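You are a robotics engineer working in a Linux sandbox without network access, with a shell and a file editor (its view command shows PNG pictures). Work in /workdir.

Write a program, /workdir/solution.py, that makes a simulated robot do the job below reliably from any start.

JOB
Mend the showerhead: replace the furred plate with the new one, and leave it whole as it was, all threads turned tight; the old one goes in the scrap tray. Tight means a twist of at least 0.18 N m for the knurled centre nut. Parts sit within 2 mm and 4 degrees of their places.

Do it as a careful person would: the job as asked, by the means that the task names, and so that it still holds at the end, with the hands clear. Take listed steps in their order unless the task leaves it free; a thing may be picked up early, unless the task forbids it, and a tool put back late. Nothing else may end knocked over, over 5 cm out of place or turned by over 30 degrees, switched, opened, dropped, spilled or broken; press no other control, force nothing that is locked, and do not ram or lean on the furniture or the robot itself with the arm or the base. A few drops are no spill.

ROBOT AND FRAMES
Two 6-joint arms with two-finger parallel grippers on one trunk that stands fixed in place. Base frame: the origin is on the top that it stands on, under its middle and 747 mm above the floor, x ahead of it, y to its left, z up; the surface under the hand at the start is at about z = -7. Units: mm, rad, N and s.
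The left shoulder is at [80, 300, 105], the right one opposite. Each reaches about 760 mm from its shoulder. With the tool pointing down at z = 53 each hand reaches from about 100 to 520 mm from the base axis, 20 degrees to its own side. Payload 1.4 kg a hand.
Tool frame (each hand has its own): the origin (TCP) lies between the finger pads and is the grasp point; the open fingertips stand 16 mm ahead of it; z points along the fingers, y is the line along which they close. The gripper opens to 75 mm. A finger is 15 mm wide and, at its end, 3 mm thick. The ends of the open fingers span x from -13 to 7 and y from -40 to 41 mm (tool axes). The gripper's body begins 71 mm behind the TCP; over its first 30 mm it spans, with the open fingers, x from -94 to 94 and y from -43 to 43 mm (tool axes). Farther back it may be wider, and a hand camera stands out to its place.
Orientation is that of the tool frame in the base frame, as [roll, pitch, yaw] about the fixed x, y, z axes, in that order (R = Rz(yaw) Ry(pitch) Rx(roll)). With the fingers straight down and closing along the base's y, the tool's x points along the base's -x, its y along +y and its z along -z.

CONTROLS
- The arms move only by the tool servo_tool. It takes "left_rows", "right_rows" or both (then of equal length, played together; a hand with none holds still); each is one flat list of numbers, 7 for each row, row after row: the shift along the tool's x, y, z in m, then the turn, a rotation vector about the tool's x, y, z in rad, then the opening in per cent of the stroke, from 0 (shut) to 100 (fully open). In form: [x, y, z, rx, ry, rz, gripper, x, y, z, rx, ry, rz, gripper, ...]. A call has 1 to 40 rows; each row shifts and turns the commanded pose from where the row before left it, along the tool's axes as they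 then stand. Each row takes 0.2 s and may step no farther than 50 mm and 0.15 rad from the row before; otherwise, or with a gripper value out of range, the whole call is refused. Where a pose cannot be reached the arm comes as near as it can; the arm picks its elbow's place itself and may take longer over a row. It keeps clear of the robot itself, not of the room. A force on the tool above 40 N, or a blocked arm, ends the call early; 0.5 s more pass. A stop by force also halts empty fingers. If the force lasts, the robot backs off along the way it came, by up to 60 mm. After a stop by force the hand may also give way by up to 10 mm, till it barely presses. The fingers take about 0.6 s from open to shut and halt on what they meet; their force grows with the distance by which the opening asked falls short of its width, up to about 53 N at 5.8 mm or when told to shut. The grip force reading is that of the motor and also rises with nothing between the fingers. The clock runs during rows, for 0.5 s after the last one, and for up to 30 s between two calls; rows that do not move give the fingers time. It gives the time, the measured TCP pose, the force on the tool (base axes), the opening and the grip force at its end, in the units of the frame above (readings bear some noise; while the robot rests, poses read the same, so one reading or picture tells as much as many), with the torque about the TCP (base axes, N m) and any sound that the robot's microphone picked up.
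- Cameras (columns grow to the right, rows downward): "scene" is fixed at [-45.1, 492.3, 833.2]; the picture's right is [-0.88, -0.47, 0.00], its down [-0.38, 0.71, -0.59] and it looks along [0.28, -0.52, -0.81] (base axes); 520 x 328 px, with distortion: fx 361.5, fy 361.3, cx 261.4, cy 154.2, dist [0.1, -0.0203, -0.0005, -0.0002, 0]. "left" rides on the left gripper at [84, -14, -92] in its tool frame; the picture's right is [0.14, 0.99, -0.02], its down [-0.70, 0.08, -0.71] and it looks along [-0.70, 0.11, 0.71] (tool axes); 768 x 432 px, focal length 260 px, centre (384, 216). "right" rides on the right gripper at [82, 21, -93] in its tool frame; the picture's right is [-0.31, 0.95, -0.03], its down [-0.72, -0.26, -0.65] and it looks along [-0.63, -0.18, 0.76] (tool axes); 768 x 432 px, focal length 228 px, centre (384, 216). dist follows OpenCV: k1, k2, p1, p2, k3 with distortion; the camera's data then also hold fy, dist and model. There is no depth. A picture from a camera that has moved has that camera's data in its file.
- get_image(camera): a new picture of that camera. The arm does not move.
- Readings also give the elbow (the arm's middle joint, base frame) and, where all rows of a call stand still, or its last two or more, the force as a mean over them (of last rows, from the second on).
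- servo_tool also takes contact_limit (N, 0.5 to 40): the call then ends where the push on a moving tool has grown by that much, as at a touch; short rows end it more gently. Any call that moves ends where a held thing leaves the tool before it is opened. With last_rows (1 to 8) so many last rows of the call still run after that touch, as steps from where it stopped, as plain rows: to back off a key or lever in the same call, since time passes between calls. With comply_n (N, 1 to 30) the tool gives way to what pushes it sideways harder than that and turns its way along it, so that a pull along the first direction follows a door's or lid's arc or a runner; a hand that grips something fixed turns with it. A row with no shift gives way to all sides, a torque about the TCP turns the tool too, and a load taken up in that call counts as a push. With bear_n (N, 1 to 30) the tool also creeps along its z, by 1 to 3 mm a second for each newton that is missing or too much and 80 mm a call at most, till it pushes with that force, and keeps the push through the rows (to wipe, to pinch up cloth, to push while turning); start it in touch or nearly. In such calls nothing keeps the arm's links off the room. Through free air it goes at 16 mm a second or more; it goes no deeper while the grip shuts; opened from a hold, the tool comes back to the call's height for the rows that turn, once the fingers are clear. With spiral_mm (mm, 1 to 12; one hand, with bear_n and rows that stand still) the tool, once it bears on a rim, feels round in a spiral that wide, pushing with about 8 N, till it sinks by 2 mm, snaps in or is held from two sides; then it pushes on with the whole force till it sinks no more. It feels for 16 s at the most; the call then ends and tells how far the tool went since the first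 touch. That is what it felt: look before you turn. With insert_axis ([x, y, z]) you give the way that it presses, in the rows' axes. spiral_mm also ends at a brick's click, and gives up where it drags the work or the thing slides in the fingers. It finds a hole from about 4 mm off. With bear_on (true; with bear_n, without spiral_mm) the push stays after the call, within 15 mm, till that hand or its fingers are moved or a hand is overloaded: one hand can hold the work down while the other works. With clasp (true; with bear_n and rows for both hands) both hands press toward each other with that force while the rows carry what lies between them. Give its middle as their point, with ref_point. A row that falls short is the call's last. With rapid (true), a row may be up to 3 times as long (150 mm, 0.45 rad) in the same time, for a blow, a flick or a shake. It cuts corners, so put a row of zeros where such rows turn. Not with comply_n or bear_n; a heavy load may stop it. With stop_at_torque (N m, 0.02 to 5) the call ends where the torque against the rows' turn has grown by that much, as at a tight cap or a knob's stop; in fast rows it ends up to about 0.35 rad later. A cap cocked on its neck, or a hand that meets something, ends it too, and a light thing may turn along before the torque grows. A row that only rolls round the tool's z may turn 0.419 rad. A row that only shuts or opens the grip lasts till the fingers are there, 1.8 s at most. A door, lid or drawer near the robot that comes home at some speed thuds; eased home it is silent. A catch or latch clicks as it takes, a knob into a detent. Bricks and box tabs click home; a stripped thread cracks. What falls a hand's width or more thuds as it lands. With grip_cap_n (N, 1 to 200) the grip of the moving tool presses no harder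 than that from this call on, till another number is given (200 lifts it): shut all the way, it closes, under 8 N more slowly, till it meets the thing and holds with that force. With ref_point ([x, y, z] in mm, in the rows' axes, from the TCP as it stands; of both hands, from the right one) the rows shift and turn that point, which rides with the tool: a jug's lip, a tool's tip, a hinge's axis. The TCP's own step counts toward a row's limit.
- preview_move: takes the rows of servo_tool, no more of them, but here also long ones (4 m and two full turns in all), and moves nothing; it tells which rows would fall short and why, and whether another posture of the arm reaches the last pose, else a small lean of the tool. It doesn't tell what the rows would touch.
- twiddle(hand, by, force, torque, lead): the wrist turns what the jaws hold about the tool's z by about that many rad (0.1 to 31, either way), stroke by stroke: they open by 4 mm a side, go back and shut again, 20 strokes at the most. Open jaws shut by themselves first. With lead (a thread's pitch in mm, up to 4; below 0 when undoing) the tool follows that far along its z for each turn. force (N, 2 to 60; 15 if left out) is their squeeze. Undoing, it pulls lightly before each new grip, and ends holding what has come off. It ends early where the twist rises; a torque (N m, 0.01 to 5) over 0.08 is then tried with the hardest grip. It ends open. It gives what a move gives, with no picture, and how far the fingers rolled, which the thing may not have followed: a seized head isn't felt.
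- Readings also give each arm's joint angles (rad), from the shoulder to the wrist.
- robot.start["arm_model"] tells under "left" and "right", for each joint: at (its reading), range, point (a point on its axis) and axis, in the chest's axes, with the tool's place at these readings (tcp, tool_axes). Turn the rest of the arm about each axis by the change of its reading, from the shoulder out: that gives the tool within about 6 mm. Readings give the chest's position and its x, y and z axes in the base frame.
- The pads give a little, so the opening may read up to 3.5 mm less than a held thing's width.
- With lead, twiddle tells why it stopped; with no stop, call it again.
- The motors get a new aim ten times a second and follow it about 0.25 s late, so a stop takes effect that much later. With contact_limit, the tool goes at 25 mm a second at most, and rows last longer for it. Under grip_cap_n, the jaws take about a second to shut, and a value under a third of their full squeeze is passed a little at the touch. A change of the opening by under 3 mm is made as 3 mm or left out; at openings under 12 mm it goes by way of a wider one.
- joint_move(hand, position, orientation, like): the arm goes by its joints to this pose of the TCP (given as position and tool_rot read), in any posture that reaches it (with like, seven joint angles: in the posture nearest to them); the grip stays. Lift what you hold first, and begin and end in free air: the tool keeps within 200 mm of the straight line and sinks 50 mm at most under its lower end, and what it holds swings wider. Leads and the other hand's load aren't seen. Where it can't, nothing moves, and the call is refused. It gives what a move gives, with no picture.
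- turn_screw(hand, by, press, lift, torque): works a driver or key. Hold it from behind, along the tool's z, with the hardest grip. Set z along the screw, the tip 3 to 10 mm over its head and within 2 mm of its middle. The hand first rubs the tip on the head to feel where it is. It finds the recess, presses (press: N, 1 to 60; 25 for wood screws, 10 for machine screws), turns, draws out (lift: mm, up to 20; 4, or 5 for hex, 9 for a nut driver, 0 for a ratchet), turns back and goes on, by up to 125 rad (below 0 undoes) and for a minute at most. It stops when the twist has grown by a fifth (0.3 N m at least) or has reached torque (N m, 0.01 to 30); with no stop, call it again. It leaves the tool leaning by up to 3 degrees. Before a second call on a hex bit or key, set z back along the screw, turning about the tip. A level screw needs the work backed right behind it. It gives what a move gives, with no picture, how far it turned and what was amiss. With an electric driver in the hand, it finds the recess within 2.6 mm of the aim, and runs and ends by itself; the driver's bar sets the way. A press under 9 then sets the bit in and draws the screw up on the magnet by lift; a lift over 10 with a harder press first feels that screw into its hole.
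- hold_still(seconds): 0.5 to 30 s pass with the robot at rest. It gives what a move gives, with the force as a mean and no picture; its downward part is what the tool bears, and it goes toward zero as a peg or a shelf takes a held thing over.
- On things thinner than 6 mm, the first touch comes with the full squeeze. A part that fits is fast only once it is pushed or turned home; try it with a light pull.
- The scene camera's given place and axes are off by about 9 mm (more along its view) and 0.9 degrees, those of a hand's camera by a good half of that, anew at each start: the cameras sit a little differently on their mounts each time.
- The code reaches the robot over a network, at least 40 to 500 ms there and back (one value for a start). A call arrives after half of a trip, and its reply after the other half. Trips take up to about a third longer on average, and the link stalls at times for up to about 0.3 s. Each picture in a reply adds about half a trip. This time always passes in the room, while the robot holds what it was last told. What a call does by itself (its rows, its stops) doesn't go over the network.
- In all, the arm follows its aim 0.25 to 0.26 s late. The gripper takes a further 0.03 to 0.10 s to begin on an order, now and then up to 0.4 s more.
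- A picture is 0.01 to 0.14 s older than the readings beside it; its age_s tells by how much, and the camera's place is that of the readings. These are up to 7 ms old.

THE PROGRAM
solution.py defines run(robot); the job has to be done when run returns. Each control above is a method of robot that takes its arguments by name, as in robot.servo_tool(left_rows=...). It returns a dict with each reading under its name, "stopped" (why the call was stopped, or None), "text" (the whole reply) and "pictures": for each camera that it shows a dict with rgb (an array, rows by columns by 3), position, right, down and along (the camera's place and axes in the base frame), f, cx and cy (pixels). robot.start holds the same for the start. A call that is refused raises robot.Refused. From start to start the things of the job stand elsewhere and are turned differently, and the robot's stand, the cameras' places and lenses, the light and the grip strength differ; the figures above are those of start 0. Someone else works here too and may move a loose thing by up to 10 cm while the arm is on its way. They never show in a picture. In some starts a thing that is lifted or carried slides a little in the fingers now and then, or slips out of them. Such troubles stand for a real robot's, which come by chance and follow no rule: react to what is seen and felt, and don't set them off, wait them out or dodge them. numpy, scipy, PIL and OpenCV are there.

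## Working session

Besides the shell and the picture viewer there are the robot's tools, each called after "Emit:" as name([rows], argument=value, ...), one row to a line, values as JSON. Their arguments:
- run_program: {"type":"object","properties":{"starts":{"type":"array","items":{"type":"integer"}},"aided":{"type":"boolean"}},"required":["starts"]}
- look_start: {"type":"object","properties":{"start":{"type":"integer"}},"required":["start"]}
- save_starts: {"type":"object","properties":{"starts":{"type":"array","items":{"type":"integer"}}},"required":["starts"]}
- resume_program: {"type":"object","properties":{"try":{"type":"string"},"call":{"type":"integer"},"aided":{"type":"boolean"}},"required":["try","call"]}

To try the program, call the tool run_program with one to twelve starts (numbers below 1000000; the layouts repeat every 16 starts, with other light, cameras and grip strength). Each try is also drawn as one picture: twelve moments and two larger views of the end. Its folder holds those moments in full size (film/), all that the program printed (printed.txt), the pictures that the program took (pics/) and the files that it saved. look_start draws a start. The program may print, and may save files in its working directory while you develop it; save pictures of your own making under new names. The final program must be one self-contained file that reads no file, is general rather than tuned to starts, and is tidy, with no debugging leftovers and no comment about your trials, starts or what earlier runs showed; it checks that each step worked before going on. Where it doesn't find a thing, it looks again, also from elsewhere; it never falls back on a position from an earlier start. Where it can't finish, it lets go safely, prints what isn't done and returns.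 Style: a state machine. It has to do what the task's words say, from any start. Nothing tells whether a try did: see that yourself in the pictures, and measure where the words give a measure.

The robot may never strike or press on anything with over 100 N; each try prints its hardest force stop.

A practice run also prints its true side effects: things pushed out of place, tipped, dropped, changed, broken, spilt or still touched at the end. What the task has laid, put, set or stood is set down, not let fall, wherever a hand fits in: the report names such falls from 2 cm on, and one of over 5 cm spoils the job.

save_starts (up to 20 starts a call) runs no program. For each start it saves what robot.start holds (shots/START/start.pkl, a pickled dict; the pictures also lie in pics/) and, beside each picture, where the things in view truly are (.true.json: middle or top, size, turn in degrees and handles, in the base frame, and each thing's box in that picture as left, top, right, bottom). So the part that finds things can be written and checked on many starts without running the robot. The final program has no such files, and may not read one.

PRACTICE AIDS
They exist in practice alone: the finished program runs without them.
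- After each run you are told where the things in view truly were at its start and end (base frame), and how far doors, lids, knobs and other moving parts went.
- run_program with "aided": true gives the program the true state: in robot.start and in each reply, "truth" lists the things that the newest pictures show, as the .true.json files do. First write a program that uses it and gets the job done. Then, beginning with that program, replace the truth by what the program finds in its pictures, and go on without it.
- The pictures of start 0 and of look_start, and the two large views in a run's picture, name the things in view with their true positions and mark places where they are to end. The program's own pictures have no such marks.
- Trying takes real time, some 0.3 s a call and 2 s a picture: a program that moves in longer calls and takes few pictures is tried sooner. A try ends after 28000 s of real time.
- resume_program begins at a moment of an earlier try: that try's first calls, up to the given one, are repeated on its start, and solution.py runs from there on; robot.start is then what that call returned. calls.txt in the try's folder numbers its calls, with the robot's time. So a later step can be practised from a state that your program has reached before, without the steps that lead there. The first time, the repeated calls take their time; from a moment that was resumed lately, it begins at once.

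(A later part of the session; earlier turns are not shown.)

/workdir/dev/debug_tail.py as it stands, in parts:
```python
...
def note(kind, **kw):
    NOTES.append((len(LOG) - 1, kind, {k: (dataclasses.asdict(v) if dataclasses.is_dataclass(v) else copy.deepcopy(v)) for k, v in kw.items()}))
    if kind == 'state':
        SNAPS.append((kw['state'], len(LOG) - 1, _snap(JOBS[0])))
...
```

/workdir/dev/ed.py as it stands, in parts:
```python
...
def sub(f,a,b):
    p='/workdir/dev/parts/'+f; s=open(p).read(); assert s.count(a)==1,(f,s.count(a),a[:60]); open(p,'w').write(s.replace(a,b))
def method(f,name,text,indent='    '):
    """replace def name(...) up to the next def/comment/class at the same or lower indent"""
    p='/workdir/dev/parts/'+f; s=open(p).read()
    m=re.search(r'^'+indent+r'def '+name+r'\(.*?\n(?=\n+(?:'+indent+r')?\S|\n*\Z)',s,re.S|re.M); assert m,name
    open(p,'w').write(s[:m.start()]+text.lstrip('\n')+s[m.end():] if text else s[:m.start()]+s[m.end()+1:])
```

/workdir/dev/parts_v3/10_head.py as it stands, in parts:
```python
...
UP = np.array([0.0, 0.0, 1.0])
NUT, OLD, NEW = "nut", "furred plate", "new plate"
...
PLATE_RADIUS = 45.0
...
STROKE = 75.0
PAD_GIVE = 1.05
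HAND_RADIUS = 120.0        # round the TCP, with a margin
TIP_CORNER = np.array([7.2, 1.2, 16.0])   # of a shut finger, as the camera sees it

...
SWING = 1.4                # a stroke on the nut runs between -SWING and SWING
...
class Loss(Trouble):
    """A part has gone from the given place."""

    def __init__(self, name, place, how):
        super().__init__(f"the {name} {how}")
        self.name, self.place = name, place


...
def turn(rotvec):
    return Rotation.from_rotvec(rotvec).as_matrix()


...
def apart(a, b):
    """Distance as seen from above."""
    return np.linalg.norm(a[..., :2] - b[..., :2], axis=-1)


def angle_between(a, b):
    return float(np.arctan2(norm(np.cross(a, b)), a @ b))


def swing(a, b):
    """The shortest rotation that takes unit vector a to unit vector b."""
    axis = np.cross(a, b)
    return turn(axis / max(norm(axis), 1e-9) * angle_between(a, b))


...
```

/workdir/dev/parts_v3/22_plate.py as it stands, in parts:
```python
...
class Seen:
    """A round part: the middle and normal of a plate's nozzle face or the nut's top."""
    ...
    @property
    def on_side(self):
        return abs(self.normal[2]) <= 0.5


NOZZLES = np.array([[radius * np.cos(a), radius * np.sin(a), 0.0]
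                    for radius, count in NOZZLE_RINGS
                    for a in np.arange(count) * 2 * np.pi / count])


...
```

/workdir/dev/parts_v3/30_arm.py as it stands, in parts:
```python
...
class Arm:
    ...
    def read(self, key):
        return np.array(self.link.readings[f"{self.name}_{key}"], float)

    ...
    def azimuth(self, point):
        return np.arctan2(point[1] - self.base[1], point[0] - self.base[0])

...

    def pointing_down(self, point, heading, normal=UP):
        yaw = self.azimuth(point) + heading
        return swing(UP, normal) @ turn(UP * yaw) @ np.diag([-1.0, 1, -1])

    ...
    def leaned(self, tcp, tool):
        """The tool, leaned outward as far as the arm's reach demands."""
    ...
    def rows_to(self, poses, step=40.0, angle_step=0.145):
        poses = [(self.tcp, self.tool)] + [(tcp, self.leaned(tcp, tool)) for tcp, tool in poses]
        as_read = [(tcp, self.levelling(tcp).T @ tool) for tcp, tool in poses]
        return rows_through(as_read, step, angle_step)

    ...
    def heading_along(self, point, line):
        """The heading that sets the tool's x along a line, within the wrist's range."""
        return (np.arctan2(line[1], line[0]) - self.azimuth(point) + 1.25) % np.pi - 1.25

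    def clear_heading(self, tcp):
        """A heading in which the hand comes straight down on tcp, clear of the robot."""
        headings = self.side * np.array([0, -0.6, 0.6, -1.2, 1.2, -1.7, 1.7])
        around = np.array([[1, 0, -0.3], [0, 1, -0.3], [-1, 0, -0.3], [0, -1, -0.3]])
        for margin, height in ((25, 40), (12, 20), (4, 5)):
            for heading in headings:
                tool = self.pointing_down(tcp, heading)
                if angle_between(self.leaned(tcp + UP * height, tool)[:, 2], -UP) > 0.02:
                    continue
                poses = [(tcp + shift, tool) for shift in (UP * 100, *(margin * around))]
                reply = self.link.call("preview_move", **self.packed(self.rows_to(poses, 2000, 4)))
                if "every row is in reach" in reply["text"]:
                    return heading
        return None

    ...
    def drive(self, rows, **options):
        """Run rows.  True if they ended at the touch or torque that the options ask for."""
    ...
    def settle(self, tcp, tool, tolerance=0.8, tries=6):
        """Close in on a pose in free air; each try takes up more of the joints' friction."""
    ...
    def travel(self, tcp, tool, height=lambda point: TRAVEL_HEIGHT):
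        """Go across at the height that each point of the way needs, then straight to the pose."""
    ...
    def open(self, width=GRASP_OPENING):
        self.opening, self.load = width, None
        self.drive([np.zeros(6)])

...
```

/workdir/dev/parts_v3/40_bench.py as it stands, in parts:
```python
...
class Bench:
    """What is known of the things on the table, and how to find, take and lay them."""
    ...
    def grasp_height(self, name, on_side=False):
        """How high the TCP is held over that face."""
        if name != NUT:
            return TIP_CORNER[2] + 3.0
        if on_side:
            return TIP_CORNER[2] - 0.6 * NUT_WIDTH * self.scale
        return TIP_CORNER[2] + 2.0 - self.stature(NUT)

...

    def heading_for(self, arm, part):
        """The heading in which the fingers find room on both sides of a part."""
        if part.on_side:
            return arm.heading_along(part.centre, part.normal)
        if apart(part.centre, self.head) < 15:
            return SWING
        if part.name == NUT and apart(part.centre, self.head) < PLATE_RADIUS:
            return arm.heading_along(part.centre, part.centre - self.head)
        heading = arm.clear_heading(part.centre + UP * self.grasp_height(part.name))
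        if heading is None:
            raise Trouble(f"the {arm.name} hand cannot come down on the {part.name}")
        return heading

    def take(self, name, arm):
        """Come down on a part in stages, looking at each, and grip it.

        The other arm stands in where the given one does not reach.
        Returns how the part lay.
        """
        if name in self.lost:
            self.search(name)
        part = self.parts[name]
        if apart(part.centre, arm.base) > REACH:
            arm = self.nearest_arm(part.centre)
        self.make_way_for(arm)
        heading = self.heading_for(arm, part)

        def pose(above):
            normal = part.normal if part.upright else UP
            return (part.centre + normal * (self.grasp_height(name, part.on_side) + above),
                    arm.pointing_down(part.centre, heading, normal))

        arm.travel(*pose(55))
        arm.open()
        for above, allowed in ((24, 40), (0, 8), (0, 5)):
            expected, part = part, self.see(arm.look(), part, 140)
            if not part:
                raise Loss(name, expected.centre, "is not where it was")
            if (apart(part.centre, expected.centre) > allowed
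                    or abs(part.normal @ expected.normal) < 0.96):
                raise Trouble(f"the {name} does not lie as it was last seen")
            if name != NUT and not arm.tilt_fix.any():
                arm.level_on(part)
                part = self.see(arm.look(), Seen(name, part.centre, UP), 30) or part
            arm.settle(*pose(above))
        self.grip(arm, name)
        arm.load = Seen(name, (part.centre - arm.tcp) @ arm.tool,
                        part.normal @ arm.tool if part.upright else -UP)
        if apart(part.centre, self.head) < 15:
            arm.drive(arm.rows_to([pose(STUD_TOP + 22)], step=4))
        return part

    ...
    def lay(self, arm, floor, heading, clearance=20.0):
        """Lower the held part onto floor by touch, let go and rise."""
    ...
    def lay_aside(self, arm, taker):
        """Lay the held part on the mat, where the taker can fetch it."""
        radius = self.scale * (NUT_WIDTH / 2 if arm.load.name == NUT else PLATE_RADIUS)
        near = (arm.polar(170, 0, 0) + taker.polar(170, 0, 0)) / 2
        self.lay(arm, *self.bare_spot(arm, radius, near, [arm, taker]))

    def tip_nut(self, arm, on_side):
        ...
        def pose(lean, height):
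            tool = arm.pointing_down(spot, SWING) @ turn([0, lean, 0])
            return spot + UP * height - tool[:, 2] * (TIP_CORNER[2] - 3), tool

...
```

```bash
cd /workdir/dev && python - <<'E'
from ed import *
sub('30_arm.py','''    def pointing_down(self, point, heading, normal=UP):
        yaw = self.azimuth(point) + heading
        return swing(UP, normal) @ turn(UP * yaw) @ np.diag([-1.0, 1, -1])''','''    def pointing_down(self, point, heading, normal=UP, lean=0.0):
        """The tool's axes; the lean is about the line along which the fingers close."""
        yaw = self.azimuth(point) + heading
        return swing(UP, normal) @ turn(UP * yaw) @ turn([0, np.pi + lean, 0])''')
sub('30_arm.py','''    def clear_heading(self, tcp):
        """A heading in which the hand comes straight down on tcp, clear of the robot."""''','''    def clear_heading(self, tcp, lean=0.0):
        """A heading in which the hand comes down on tcp, clear of the robot."""''')
sub('30_arm.py','''                tool = self.pointing_down(tcp, heading)
                if angle_between(self.leaned(tcp + UP * height, tool)[:, 2], -UP) > 0.02:
                    continue
                poses = [(tcp + shift, tool) for shift in (UP * 100, *(margin * around))]''','''                tool = self.pointing_down(tcp, heading, lean=lean)
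                ahead = tool[:, 2]
                if angle_between(self.leaned(tcp - ahead * height, tool)[:, 2], ahead) > 0.02:
                    continue
                poses = [(tcp + shift, tool) for shift in (-100 * ahead, *(margin * around))]''')
sub('40_bench.py','''arm.pointing_down(spot, SWING) @ turn([0, lean, 0])''','''arm.pointing_down(spot, SWING, lean=lean)''')
method('40_bench.py','heading_for','''
    def approach_for(self, arm, part):
        """The heading and lean in which the hand finds room to grip a part."""
        if part.on_side:
            return arm.heading_along(part.centre, part.normal), 0.0
        if apart(part.centre, self.head) < 15:
            return SWING, 0.0
        if part.name == NUT and apart(part.centre, self.head) < PLATE_RADIUS:
            return arm.heading_along(part.centre, part.centre - self.head), 0.0
        for lean in (0.0, 0.4, 0.65):
            heading = arm.clear_heading(part.centre + UP * self.grasp_height(part.name), lean)
            if heading is not None:
                note("approach", heading=heading, lean=lean)  #DBG
                return heading, lean
        raise Loss(part.name, part.centre, f"lies where the {arm.name} hand cannot come down")
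''')
sub('40_bench.py','''        The other arm stands in where the given one does not reach.
        Returns how the part lay.''','''        The other arm stands in where the given one does not reach.  A part
        that only a leaning hand gets at is first moved out onto the open mat.
        Returns how the part lay.''')
sub('40_bench.py','''        heading = self.heading_for(arm, part)

        def pose(above):
            normal = part.normal if part.upright else UP
            return (part.centre + normal * (self.grasp_height(name, part.on_side) + above),
                    arm.pointing_down(part.centre, heading, normal))

        arm.travel(*pose(55))
        arm.open()
''','''        heading, lean = self.approach_for(arm, part)

        def pose(above):
            tool = arm.pointing_down(part.centre, heading, part.up, lean)
            height = self.grasp_height(name, part.on_side) - PAD_AHEAD + TIP_CORNER[0] * lean
            return part.centre + part.up * height - tool[:, 2] * (PAD_AHEAD + above), tool

        arm.travel(*pose(55 + 120 * lean))
        arm.open()
        if lean:
            arm.settle(*pose(55), tries=1)
''')
sub('40_bench.py','''        arm.load = Seen(name, (part.centre - arm.tcp) @ arm.tool,
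                        part.normal @ arm.tool if part.upright else -UP)
''','''        arm.load = Seen(name, (part.centre - arm.tcp) @ arm.tool, part.up @ arm.tool)
        if lean:
            arm.drive(arm.rows_to([pose(55)], step=10))
            self.lay_aside(arm, arm)
            return self.take(name, arm)
''')
sub('22_plate.py' if 'def on_side' in open('parts/22_plate.py').read() else '20_view.py','''        return abs(self.normal[2]) <= 0.5
''','''        return abs(self.normal[2]) <= 0.5

    @property
    def up(self):
        """The side from which it is gripped."""
        return self.normal if self.upright else UP
''')
sub('10_head.py','''PAD_GIVE = 1.05
''','''PAD_GIVE = 1.05
PAD_AHEAD = 10.0           # of the TCP, where the pads meet a part
''')
sub('10_head.py','''"""A part has gone from the given place."""''','''"""A part cannot be had at the given place and has to be looked for."""''')
E
cd /workdir && cat > dev/x_near.py <<'E'
PLAN = {}
_approach, _spot = Bench.approach_for, Bench.bare_spot
def _approach2(self, arm, part):
    if not PLAN:
        k = int(abs(self.head[0]) * 1000) % 3
        PLAN.update({NEW: [(146, 290), (145, 345), (100, 20)][k], NUT: [(140, 330), (128, 285), (155, 300)][k], 'next': None})
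    if PLAN.get(part.name) and part.upright and arm is self.fitter and apart(part.centre, self.head) > 100 and apart(part.centre, arm.base) < 380:
        PLAN['next'] = PLAN[part.name]; PLAN[part.name] = None; note('tag', tag='own placement', at=PLAN['next'])
        return (0.6 if apart(part.centre, self.head) > 175 else 1.2), 0.6
    return _approach(self, arm, part)
def _spot2(self, arm, *a, **k):
    p = PLAN.get('next')
    if p:
        PLAN['next'] = None
        return np.r_[p, self.table], 0.6 if p[1] > 100 else 1.3
    return _spot(self, arm, *a, **k)
Bench.approach_for, Bench.bare_spot = _approach2, _spot2
E
dev/build.sh && python dev/smoke.py
```

```text
1592 solution.py
undefined set()
replayed 61
```

```bash
cd /workdir && ls dev dev/parts && cat dev/build.sh && cat dev/x_near.py && wc -l dev/parts/* solution.py
```

```text
dev:
a1.py
a10.py
a11.py
a12.py
a13.py
a2.py
a3.py
a4.py
a5.py
a6.py
a7.py
a8.py
a9.py
an112.py
an_end.py
an_phase.py
an_start.py
an_tight.py
an_top.py
an_tray.py
build.sh
calls.py
crop.py
debug_tail.py
ed.py
kin.py
lay.py
m1.png
m2.png
mk_nutset.py
mont.py
moved.py
nutset.pkl
parts
parts_v1
parts_v2
parts_v3
pics.py
rawpics.py
res.py
shots.py
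show.py
smoke.py
solution_v1.py
solution_v2_final.py
solution_v3_final.py
summ.py
t_blob.py
t_room.py
t_search.py
t_side.py
t_stray.py
t_survey.py
t_tray.py
util.py
x1.py
x2.py
x_a.py
x_base.py
x_cap.py
x_drop.py
x_map.py
x_mot.py
x_near.py
x_phase.py
x_slip.py
x_tip.py
x_tip2.py

dev/parts:
10_head.py
20_view.py
22_plate.py
24_nut.py
26_tray.py
30_arm.py
40_bench.py
50_job.py
#!/bin/bash
cd /workdir
if [ "$1" = final ]; then cat dev/parts/*.py | grep -v '#DBG' > solution.py; else cat dev/parts/*.py dev/debug_tail.py > solution.py; fi
python -c "import ast;ast.parse(open('solution.py').read())" && wc -l solution.py
PLAN = {}
_approach, _spot = Bench.approach_for, Bench.bare_spot
def _approach2(self, arm, part):
    if not PLAN:
        k = int(abs(self.head[0]) * 1000) % 3
        PLAN.update({NEW: [(146, 290), (145, 345), (100, 20)][k], NUT: [(140, 330), (128, 285), (155, 300)][k], 'next': None})
    if PLAN.get(part.name) and part.upright and arm is self.fitter and apart(part.centre, self.head) > 100 and apart(part.centre, arm.base) < 380:
        PLAN['next'] = PLAN[part.name]; PLAN[part.name] = None; note('tag', tag='own placement', at=PLAN['next'])
        return (0.6 if apart(part.centre, self.head) > 175 else 1.2), 0.6
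    return _approach(self, arm, part)
def _spot2(self, arm, *a, **k):
    p = PLAN.get('next')
    if p:
        PLAN['next'] = None
        return np.r_[p, self.table], 0.6 if p[1] > 100 else 1.3
    return _spot(self, arm, *a, **k)
Bench.approach_for, Bench.bare_spot = _approach2, _spot2
   112 dev/parts/10_head.py
    89 dev/parts/20_view.py
   130 dev/parts/22_plate.py
    83 dev/parts/24_nut.py
    35 dev/parts/26_tray.py
   285 dev/parts/30_arm.py
   369 dev/parts/40_bench.py
   429 dev/parts/50_job.py
  1592 solution.py
  3124 total
```

```bash
cd /workdir && diff -ru dev/parts_v3 dev/parts | head -400
```

```text
diff -ru dev/parts_v3/10_head.py dev/parts/10_head.py
--- dev/parts_v3/10_head.py	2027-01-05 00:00:04.631779774 +0000
+++ dev/parts/10_head.py	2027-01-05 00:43:25.344686993 +0000
@@ -41,6 +41,7 @@
 # The hand, in its tool frame.
 STROKE = 75.0
 PAD_GIVE = 1.05
+PAD_AHEAD = 10.0           # of the TCP, where the pads meet a part
 HAND_RADIUS = 120.0        # round the TCP, with a margin
 TIP_CORNER = np.array([7.2, 1.2, 16.0])   # of a shut finger, as the camera sees it
 
@@ -64,7 +65,7 @@
 
 
 class Loss(Trouble):
-    """A part has gone from the given place."""
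+    """A part cannot be had at the given place and has to be looked for."""
 
     def __init__(self, name, place, how):
         super().__init__(f"the {name} {how}")
diff -ru dev/parts_v3/22_plate.py dev/parts/22_plate.py
--- dev/parts_v3/22_plate.py	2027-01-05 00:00:04.631698194 +0000
+++ dev/parts/22_plate.py	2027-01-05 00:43:25.344513632 +0000
@@ -14,6 +14,11 @@
     def on_side(self):
         return abs(self.normal[2]) <= 0.5
 
+    @property
+    def up(self):
+        """The side from which it is gripped."""
+        return self.normal if self.upright else UP
+
 
 NOZZLES = np.array([[radius * np.cos(a), radius * np.sin(a), 0.0]
                     for radius, count in NOZZLE_RINGS
diff -ru dev/parts_v3/30_arm.py dev/parts/30_arm.py
--- dev/parts_v3/30_arm.py	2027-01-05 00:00:04.631743214 +0000
+++ dev/parts/30_arm.py	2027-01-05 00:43:25.343280500 +0000
@@ -116,9 +116,10 @@
         """Take a plate that lies flat, as just seen, for the true horizontal."""
         self.tilt_fix += rotvec_of(swing(plate.normal, UP)) @ turn(UP * self.azimuth(self.tcp))
 
-    def pointing_down(self, point, heading, normal=UP):
+    def pointing_down(self, point, heading, normal=UP, lean=0.0):
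+        """The tool's axes; the lean is about the line along which the fingers close."""
         yaw = self.azimuth(point) + heading
-        return swing(UP, normal) @ turn(UP * yaw) @ np.diag([-1.0, 1, -1])
+        return swing(UP, normal) @ turn(UP * yaw) @ turn([0, np.pi + lean, 0])
 
     def heading(self, tcp, tool):
         ahead = -(swing(-tool[:, 2], UP) @ tool[:, 0]) @ turn(UP * self.azimuth(tcp))
@@ -152,16 +153,17 @@
         """The heading that sets the tool's x along a line, within the wrist's range."""
         return (np.arctan2(line[1], line[0]) - self.azimuth(point) + 1.25) % np.pi - 1.25
 
-    def clear_heading(self, tcp):
-        """A heading in which the hand comes straight down on tcp, clear of the robot."""
+    def clear_heading(self, tcp, lean=0.0):
+        """A heading in which the hand comes down on tcp, clear of the robot."""
         headings = self.side * np.array([0, -0.6, 0.6, -1.2, 1.2, -1.7, 1.7])
         around = np.array([[1, 0, -0.3], [0, 1, -0.3], [-1, 0, -0.3], [0, -1, -0.3]])
         for margin, height in ((25, 40), (12, 20), (4, 5)):
             for heading in headings:
-                tool = self.pointing_down(tcp, heading)
-                if angle_between(self.leaned(tcp + UP * height, tool)[:, 2], -UP) > 0.02:
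+                tool = self.pointing_down(tcp, heading, lean=lean)
+                ahead = tool[:, 2]
+                if angle_between(self.leaned(tcp - ahead * height, tool)[:, 2], ahead) > 0.02:
                     continue
-                poses = [(tcp + shift, tool) for shift in (UP * 100, *(margin * around))]
+                poses = [(tcp + shift, tool) for shift in (-100 * ahead, *(margin * around))]
                 reply = self.link.call("preview_move", **self.packed(self.rows_to(poses, 2000, 4)))
                 if "every row is in reach" in reply["text"]:
                     return heading
diff -ru dev/parts_v3/40_bench.py dev/parts/40_bench.py
--- dev/parts_v3/40_bench.py	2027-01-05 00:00:04.631792514 +0000
+++ dev/parts/40_bench.py	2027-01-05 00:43:25.344255542 +0000
@@ -197,23 +197,26 @@
             arm.open()
             raise Trouble(f"the fingers did not close on the {name}")
 
-    def heading_for(self, arm, part):
-        """The heading in which the fingers find room on both sides of a part."""
+    def approach_for(self, arm, part):
+        """The heading and lean in which the hand finds room to grip a part."""
         if part.on_side:
-            return arm.heading_along(part.centre, part.normal)
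+            return arm.heading_along(part.centre, part.normal), 0.0
         if apart(part.centre, self.head) < 15:
-            return SWING
+            return SWING, 0.0
         if part.name == NUT and apart(part.centre, self.head) < PLATE_RADIUS:
-            return arm.heading_along(part.centre, part.centre - self.head)
-        heading = arm.clear_heading(part.centre + UP * self.grasp_height(part.name))
-        if heading is None:
-            raise Trouble(f"the {arm.name} hand cannot come down on the {part.name}")
-        return heading
+            return arm.heading_along(part.centre, part.centre - self.head), 0.0
+        for lean in (0.0, 0.4, 0.65):
+            heading = arm.clear_heading(part.centre + UP * self.grasp_height(part.name), lean)
+            if heading is not None:
+                note("approach", heading=heading, lean=lean)  #DBG
+                return heading, lean
+        raise Loss(part.name, part.centre, f"lies where the {arm.name} hand cannot come down")
 
     def take(self, name, arm):
         """Come down on a part in stages, looking at each, and grip it.
 
-        The other arm stands in where the given one does not reach.
+        The other arm stands in where the given one does not reach.  A part
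+        that only a leaning hand gets at is first moved out onto the open mat.
         Returns how the part lay.
         """
         if name in self.lost:
@@ -222,15 +225,17 @@
         if apart(part.centre, arm.base) > REACH:
             arm = self.nearest_arm(part.centre)
         self.make_way_for(arm)
-        heading = self.heading_for(arm, part)
+        heading, lean = self.approach_for(arm, part)
 
         def pose(above):
-            normal = part.normal if part.upright else UP
-            return (part.centre + normal * (self.grasp_height(name, part.on_side) + above),
-                    arm.pointing_down(part.centre, heading, normal))
+            tool = arm.pointing_down(part.centre, heading, part.up, lean)
+            height = self.grasp_height(name, part.on_side) - PAD_AHEAD + TIP_CORNER[0] * lean
+            return part.centre + part.up * height - tool[:, 2] * (PAD_AHEAD + above), tool
 
-        arm.travel(*pose(55))
+        arm.travel(*pose(55 + 120 * lean))
         arm.open()
+        if lean:
+            arm.settle(*pose(55), tries=1)
         for above, allowed in ((24, 40), (0, 8), (0, 5)):
             expected, part = part, self.see(arm.look(), part, 140)
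             if not part:
@@ -243,8 +248,11 @@
                 part = self.see(arm.look(), Seen(name, part.centre, UP), 30) or part
             arm.settle(*pose(above))
         self.grip(arm, name)
-        arm.load = Seen(name, (part.centre - arm.tcp) @ arm.tool,
-                        part.normal @ arm.tool if part.upright else -UP)
+        arm.load = Seen(name, (part.centre - arm.tcp) @ arm.tool, part.up @ arm.tool)
+        if lean:
+            arm.drive(arm.rows_to([pose(55)], step=10))
+            self.lay_aside(arm, arm)
+            return self.take(name, arm)
         if apart(part.centre, self.head) < 15:
             arm.drive(arm.rows_to([pose(STUD_TOP + 22)], step=4))
         return part
@@ -335,7 +343,7 @@
         spot = self.bare_spot(arm, 80, arm.polar(270, 0, 0), [arm], leaning=True)[0]
 
         def pose(lean, height):
-            tool = arm.pointing_down(spot, SWING) @ turn([0, lean, 0])
+            tool = arm.pointing_down(spot, SWING, lean=lean)
             return spot + UP * height - tool[:, 2] * (TIP_CORNER[2] - 3), tool
 
         def lean_over(start, end):
```

```bash
cd /workdir && cat dev/parts/10_head.py dev/parts/30_arm.py
```

```text
"""Replace the furred plate of a showerhead with the new one.

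The arms' readings are some millimetres and degrees off, so every grasp and
every fit is aimed with the hand's own camera from close by.  A pose found
that way is "apparent": it is valid for that arm in about that posture.
Lengths are in mm, angles in rad, forces in N and torques in N m.
"""
from collections import Counter
from contextlib import suppress
from dataclasses import dataclass
from enum import Enum
from functools import partial

import cv2
import numpy as np
from scipy import fft
from scipy.optimize import least_squares
from scipy.spatial.transform import Rotation

UP = np.array([0.0, 0.0, 1.0])
NUT, OLD, NEW = "nut", "furred plate", "new plate"

# The parts at scale 1; heights count from a plate's nozzle face.
PLATE_RADIUS = 45.0
PLATE_THICKNESS = 6.0
NOZZLE_RINGS = ((21.0, 12), (30.0, 24), (39.0, 36))   # radius, count
HUB_WIDTH = 27.0
HUB_TOP = 14.0
NUT_WIDTH = 33.6
NUT_HEIGHT = 16.0
NUT_TOP_RADIUS = 14.6
NUT_FOOT_RADIUS = 15.9
NUT_SEATED = 30.0          # the top of a nut that is run down
STUD_TOP = 23.0
NUT_PERCHED = STUD_TOP + NUT_HEIGHT   # the top of one that rests off centre on the stud
HEAD_HEIGHT = 62.0         # of the face over the table, roughly
PITCH = 1.25
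TRAY_RIM = 25.0
TRAY_SIZES = range(130, 176, 6)

# The hand, in its tool frame.
STROKE = 75.0
PAD_GIVE = 1.05
PAD_AHEAD = 10.0           # of the TCP, where the pads meet a part
HAND_RADIUS = 120.0        # round the TCP, with a margin
TIP_CORNER = np.array([7.2, 1.2, 16.0])   # of a shut finger, as the camera sees it

# How the work is done.  A "heading" is the hand's yaw against its arm's plane.
TRAVEL_HEIGHT = 140.0
REACH = 440.0              # from an arm's base, at table height
SWING = 1.4                # a stroke on the nut runs between -SWING and SWING
LEAN = 0.7                 # of the hand, to tip a fallen nut over
CAMERA_OVERHANG = 140.0    # of the leaning hand, from its fingertips
CELL = 5.0                 # of the map of the mat
GRASP_OPENING = 56.0
LIGHT_GRIP, FIRM_GRIP = 22.0, 45.0
CONTACT_FORCE = 7.0        # more than the joints' friction shows in a vertical move
NUDGES = np.array([(x, y, 0.0) for x, y in (   # shifts of the aim, from try to try
    (0, 0), (0, 0), (0, 0), (0, 1), (0, -1), (1, 0), (-1, 0), (1, 1), (-1, -1), (1, -1), (-1, 1))])
TIGHT_TORQUE = 0.4         # well over the 0.18 asked for, as friction blurs the reading


class Trouble(Exception):
    """A step did not work out."""


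class Loss(Trouble):
    """A part cannot be had at the given place and has to be looked for."""

    def __init__(self, name, place, how):
        super().__init__(f"the {name} {how}")
        self.name, self.place = name, place


FAULTS = (Trouble, ValueError, cv2.error)   # the latter two from a fit that degenerates


def turn(rotvec):
    return Rotation.from_rotvec(rotvec).as_matrix()


def rotvec_of(matrix):
    return Rotation.from_matrix(matrix).as_rotvec()


def norm(vector):
    return float(np.linalg.norm(vector))


def apart(a, b):
    """Distance as seen from above."""
    return np.linalg.norm(a[..., :2] - b[..., :2], axis=-1)


def angle_between(a, b):
    return float(np.arctan2(norm(np.cross(a, b)), a @ b))


def swing(a, b):
    """The shortest rotation that takes unit vector a to unit vector b."""
    axis = np.cross(a, b)
    return turn(axis / max(norm(axis), 1e-9) * angle_between(a, b))


def best_of(fits):
    return max(filter(None, fits), key=lambda fit: fit.quality, default=None)


def blur(image, sigma):
    return cv2.GaussianBlur(image.astype(np.float32), (0, 0), sigma)


# --------------------------------------------------------------------- motion

class Chain:
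    """The kinematics of an arm's six moving joints."""
    ELBOW, WRIST = 2, 3   # the joints that bound the reach of a hand that points down

    def __init__(self, model, chest):
        self.moving = [k for k, (low, high) in enumerate(model["range"]) if high > low]
        self.at, self.range, self.points, self.axes = (
            np.array(model[key])[self.moving] for key in ("at", "range", "point", "axis"))
        self.points += chest
        self.tcp = np.array(model["tcp"]) + chest
        self.tool = Rotation.from_matrix(np.transpose(model["tool_axes"])).as_matrix()

    def forward(self, angles):
        """The TCP, the tool's axes and the Jacobian."""
        frame, shift, axes, points = np.eye(3), np.zeros(3), [], []
        joints = turn(self.axes * (angles - self.at)[:, None])
        for joint, axis, point in zip(joints, self.axes, self.points):
            axes.append(frame @ axis)
            points.append(frame @ point + shift)
            frame, shift = frame @ joint, shift + frame @ (point - joint @ point)
        tcp = frame @ self.tcp + shift
        return tcp, frame @ self.tool, np.hstack([np.cross(axes, tcp - points), axes]).T

    def overreach(self, tcp, tool, angles):
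        """By how much the pose overstrains wrist or elbow, solved from the given angles."""
        weights = np.repeat([1.0, 200.0], 3)
        for _ in range(20):
            at, frame, jacobian = self.forward(angles)
            miss = weights * np.r_[tcp - at, rotvec_of(tool @ frame.T)]
            if norm(miss) < 0.1:
                return max(angles[self.WRIST] + 0.03 - self.range[self.WRIST, 1],
                           0.3 * (0.6 - angles[self.ELBOW]))
            jacobian *= weights[:, None]
            change = np.linalg.solve(jacobian.T @ jacobian + np.eye(6), jacobian.T @ miss)
            angles = angles + change * min(1.0, 0.4 / abs(change).max())
        return np.inf


class Link:
    """The robot with its newest readings."""

    def __init__(self, robot):
        self.robot, self.readings = robot, robot.start

    def call(self, control, **arguments):
        try:
            reply = getattr(self.robot, control)(**arguments)
        except self.robot.Refused as refusal:
            raise Trouble(f"{control} was refused: {refusal}") from refusal
        if "left_position" in reply:
            self.readings = reply
        return reply


def rows_through(poses, step, angle_step):
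    """Servo rows (mm and rad, in the tool's axes) that lead from pose to pose."""
    rows = []
    for (start, frame), (end, last) in zip(poses, poses[1:]):
        rotation = rotvec_of(frame.T @ last)
        count = int(max(norm(end - start) / step, norm(rotation) / angle_step)) + 1
        for k in range(count):
            rows.append(np.r_[(end - start) @ frame @ turn(rotation * k / count), rotation] / count)
    return rows


class Arm:
    """One arm.  Its tool's axes are "levelled": freed of the tilt in the readings."""

    def __init__(self, link, name):
        self.link, self.name = link, name
        start = link.robot.start
        self.chain = Chain(start["arm_model"][name], np.array(start["chest position"]))
        self.base = self.chain.points[0] * [1, 1, 0]
        self.side = np.sign(self.base[1])
        self.mount_shift = np.zeros(3)
        self.tilt_fix = np.zeros(3)   # a rotation vector in the axes of the arm's plane
        self.opening = STROKE         # as ordered
        self.grip_width = 0.0         # where the fingers halted when they last shut
        self.load = None              # the held part as a Seen in the tool frame

    # Readings and geometry

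    def read(self, key):
        return np.array(self.link.readings[f"{self.name}_{key}"], float)

    @property
    def tcp(self):
        return self.read("position")

    @property
    def tool(self):
        as_read = Rotation.from_euler("xyz", self.read("tool_rot")).as_matrix()
        return self.levelling(self.tcp) @ as_read

    @property
    def width(self):
        return float(self.read("gripper_width"))

    @property
    def twist(self):
        """The torque against a tightening turn."""
        return float(-self.read("torque") @ self.tool[:, 2])

    def azimuth(self, point):
        return np.arctan2(point[1] - self.base[1], point[0] - self.base[0])

    def polar(self, radius, azimuth, height):
        return self.base + [radius * np.cos(azimuth), radius * np.sin(azimuth), height]

    def levelling(self, point):
        return turn(turn(UP * self.azimuth(point)) @ self.tilt_fix)

    def level_on(self, plate):
        """Take a plate that lies flat, as just seen, for the true horizontal."""
        self.tilt_fix += rotvec_of(swing(plate.normal, UP)) @ turn(UP * self.azimuth(self.tcp))

    def pointing_down(self, point, heading, normal=UP, lean=0.0):
        """The tool's axes; the lean is about the line along which the fingers close."""
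        yaw = self.azimuth(point) + heading
        return swing(UP, normal) @ turn(UP * yaw) @ turn([0, np.pi + lean, 0])

    def heading(self, tcp, tool):
        ahead = -(swing(-tool[:, 2], UP) @ tool[:, 0]) @ turn(UP * self.azimuth(tcp))
        return np.arctan2(ahead[1], ahead[0])

    def leaned(self, tcp, tool):
        """The tool, leaned outward as far as the arm's reach demands."""
        chain, azimuth = self.chain, self.azimuth(tcp)
        guess = chain.at.copy()
        guess[0] += (azimuth - self.azimuth(chain.tcp)) * chain.axes[0, 2]
        guess[-1] += self.heading(tcp, tool) * chain.axes[-1, 2]
        for _ in range(10):
            excess = max(chain.overreach(tcp, frame, guess)
                         for frame in (tool, self.levelling(tcp).T @ tool))
            if excess < 0.005:
                break
            tool = turn(turn(UP * azimuth) @ [0, -0.6 * min(excess, 0.15), 0]) @ tool
        return tool

    def rows_to(self, poses, step=40.0, angle_step=0.145):
        poses = [(self.tcp, self.tool)] + [(tcp, self.leaned(tcp, tool)) for tcp, tool in poses]
        as_read = [(tcp, self.levelling(tcp).T @ tool) for tcp, tool in poses]
        return rows_through(as_read, step, angle_step)

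    def packed(self, rows):
        opening = 100 * self.opening / STROKE
        return {f"{self.name}_rows": [float(x) for row in rows
                                      for x in (*row[:3] / 1000, *row[3:], opening)]}

    def heading_along(self, point, line):
        """The heading that sets the tool's x along a line, within the wrist's range."""
        return (np.arctan2(line[1], line[0]) - self.azimuth(point) + 1.25) % np.pi - 1.25

    def clear_heading(self, tcp, lean=0.0):
        """A heading in which the hand comes down on tcp, clear of the robot."""
        headings = self.side * np.array([0, -0.6, 0.6, -1.2, 1.2, -1.7, 1.7])
        around = np.array([[1, 0, -0.3], [0, 1, -0.3], [-1, 0, -0.3], [0, -1, -0.3]])
        for margin, height in ((25, 40), (12, 20), (4, 5)):
            for heading in headings:
                tool = self.pointing_down(tcp, heading, lean=lean)
                ahead = tool[:, 2]
                if angle_between(self.leaned(tcp - ahead * height, tool)[:, 2], ahead) > 0.02:
                    continue
                poses = [(tcp + shift, tool) for shift in (-100 * ahead, *(margin * around))]
                reply = self.link.call("preview_move", **self.packed(self.rows_to(poses, 2000, 4)))
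                if "every row is in reach" in reply["text"]:
                    return heading
        return None

    # Plain moves

    def drive(self, rows, **options):
        """Run rows.  True if they ended at the touch or torque that the options ask for."""
        for first in range(0, len(rows), 40):
            reply = self.link.call("servo_tool", **self.packed(rows[first:first + 40]), **options)
            if self.load and self.width < self.grip_width - 4:
                name = self.load.name
                self.open()
                raise Loss(name, self.tcp, "slipped out of the fingers")
            if reply["stopped"]:
                if options.keys() & {"stop_at_torque", "spiral_mm"}:
                    return True
                raise Trouble(f"the {self.name} arm was {reply['stopped']}")
        return False

    def settle(self, tcp, tool, tolerance=0.8, tries=6):
        """Close in on a pose in free air; each try takes up more of the joints' friction."""
        for _ in range(tries):
            self.drive(self.rows_to([(tcp, tool)], step=20))
            if self.read("contact_force")[2] > CONTACT_FORCE:
                self.drive(self.rows_to([(self.tcp + UP * 9, tool)]))
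                break
            if apart(self.tcp, tcp) < tolerance and abs(self.tcp[2] - tcp[2]) < 1.5 * tolerance:
                break

    def travel(self, tcp, tool, height=lambda point: TRAVEL_HEIGHT):
        """Go across at the height that each point of the way needs, then straight to the pose."""
        start, level = self.tcp, min(self.tcp[2], tcp[2])
        first, last = self.heading(start, self.tool), self.heading(tcp, tool)
        nearest = min(apart(start, self.base), apart(tcp, self.base), 200)
        step = 15 if self.load else 35
        count = int(max(apart(start, tcp) / step, abs(last - first) / 0.1)) + 2
        way = []
        for share in np.linspace(0, 1, count):
            point = start + share * (tcp - start)
            point = self.polar(max(apart(point, self.base), nearest), self.azimuth(point), 0)
            point[2] = max(height(point), level)
            normal = -(1 - share) * self.tool[:, 2] - share * tool[:, 2]
            way.append((point, self.pointing_down(point, first + share * (last - first), normal)))
        poses = [way[0]]
        for (here, frame), (there, next_frame) in zip(way, way[1:]):
            if there[2] > here[2]:
                poses.append((np.r_[here[:2], there[2]], frame))
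            elif there[2] < here[2]:
                poses.append((np.r_[there[:2], here[2]], next_frame))
            poses.append((there, next_frame))
        self.drive(self.rows_to([*poses, (tcp, tool)], 1.2 * step))

    def hover(self, point, heading=0.0, height=TRAVEL_HEIGHT):
        point = np.r_[point[:2], height]
        self.travel(point, self.pointing_down(point, heading))

    def park(self):
        self.hover(self.polar(200, 0.7 * self.side, 0), height=160)

    def touch(self, tcp, steer=True):
        """Go up or down toward tcp in steps.  True if something holds the hand back."""
        tool, way = self.tool, np.sign(tcp[2] - self.tcp[2])
        for _ in range(60):
            before = self.tcp
            if (tcp[2] - before[2]) * way < 1:
                return False
            step = np.r_[np.clip(0.6 * (tcp - before)[:2], -1, 1) * steer, 4 * way]
            self.drive(self.rows_to([(before + step, tool if steer else self.tool)]))
            resistance = -self.read("contact_force")[2] * way
            if resistance > CONTACT_FORCE and abs(self.tcp[2] - before[2]) < 2:
                break
        self.drive(self.rows_to([(self.tcp - UP * way * 0.8 * resistance, self.tool)]))
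        return True

    def open(self, width=GRASP_OPENING):
        self.opening, self.load = width, None
        self.drive([np.zeros(6)])

    def let_go(self):
        """Open just enough, lest a fingertip drag the part along, and rise clear of it."""
        self.open(self.width + 10)
        self.settle(self.tcp + UP * 45, self.tool, tries=1)

    def shut(self, force=LIGHT_GRIP):
        self.opening = 0.0
        self.drive([np.zeros(6)] * 2, grip_cap_n=force)
        self.grip_width = self.width

    def look(self):
        picture = dict(self.link.call("get_image", camera=self.name)["pictures"][self.name])
        fix = self.levelling(self.tcp)
        picture.update({key: fix @ picture[key] for key in ("right", "down", "along")},
                       position=self.tcp + fix @ (picture["position"] - self.tcp))
        note("view", arm=self.name, tilt=self.tilt_fix.copy(), shift=self.mount_shift)  #DBG
        return View(picture, self.tcp, self.tool, self.width, self.mount_shift)

    def calibrate(self):
        """Find the camera's place against the fingertips; two backgrounds have to agree."""
        shifts = []
        for radius, azimuth, heading in ((190, 0.6, 0), (190, 0.3, 0), (190, 0, 0), (190, -0.4, 0),
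                                         (220, -0.8, -0.8), (250, -0.2, 1.4), (250, 0.3, 1.4),
                                         (250, 0.7, -1.2), (190, 0.9, -0.4)):
            self.hover(self.polar(radius, azimuth * self.side, 0), heading * self.side, 130)
            self.open(STROKE)
            opened = self.look()
            self.shut()
            shift = find_mount_shift(opened, self.look())
            note("mount", arm=self.name, shift=shift)  #DBG
            if shift is not None:
                shifts.append(shift)
                agreeing = [other for other in shifts if norm(other - shift) < 1.0]
                if len(agreeing) > 1:
                    self.mount_shift = self.mount_shift + np.mean(agreeing, axis=0)
                    return
        raise Trouble(f"the {self.name} camera does not show its fingertips")
```

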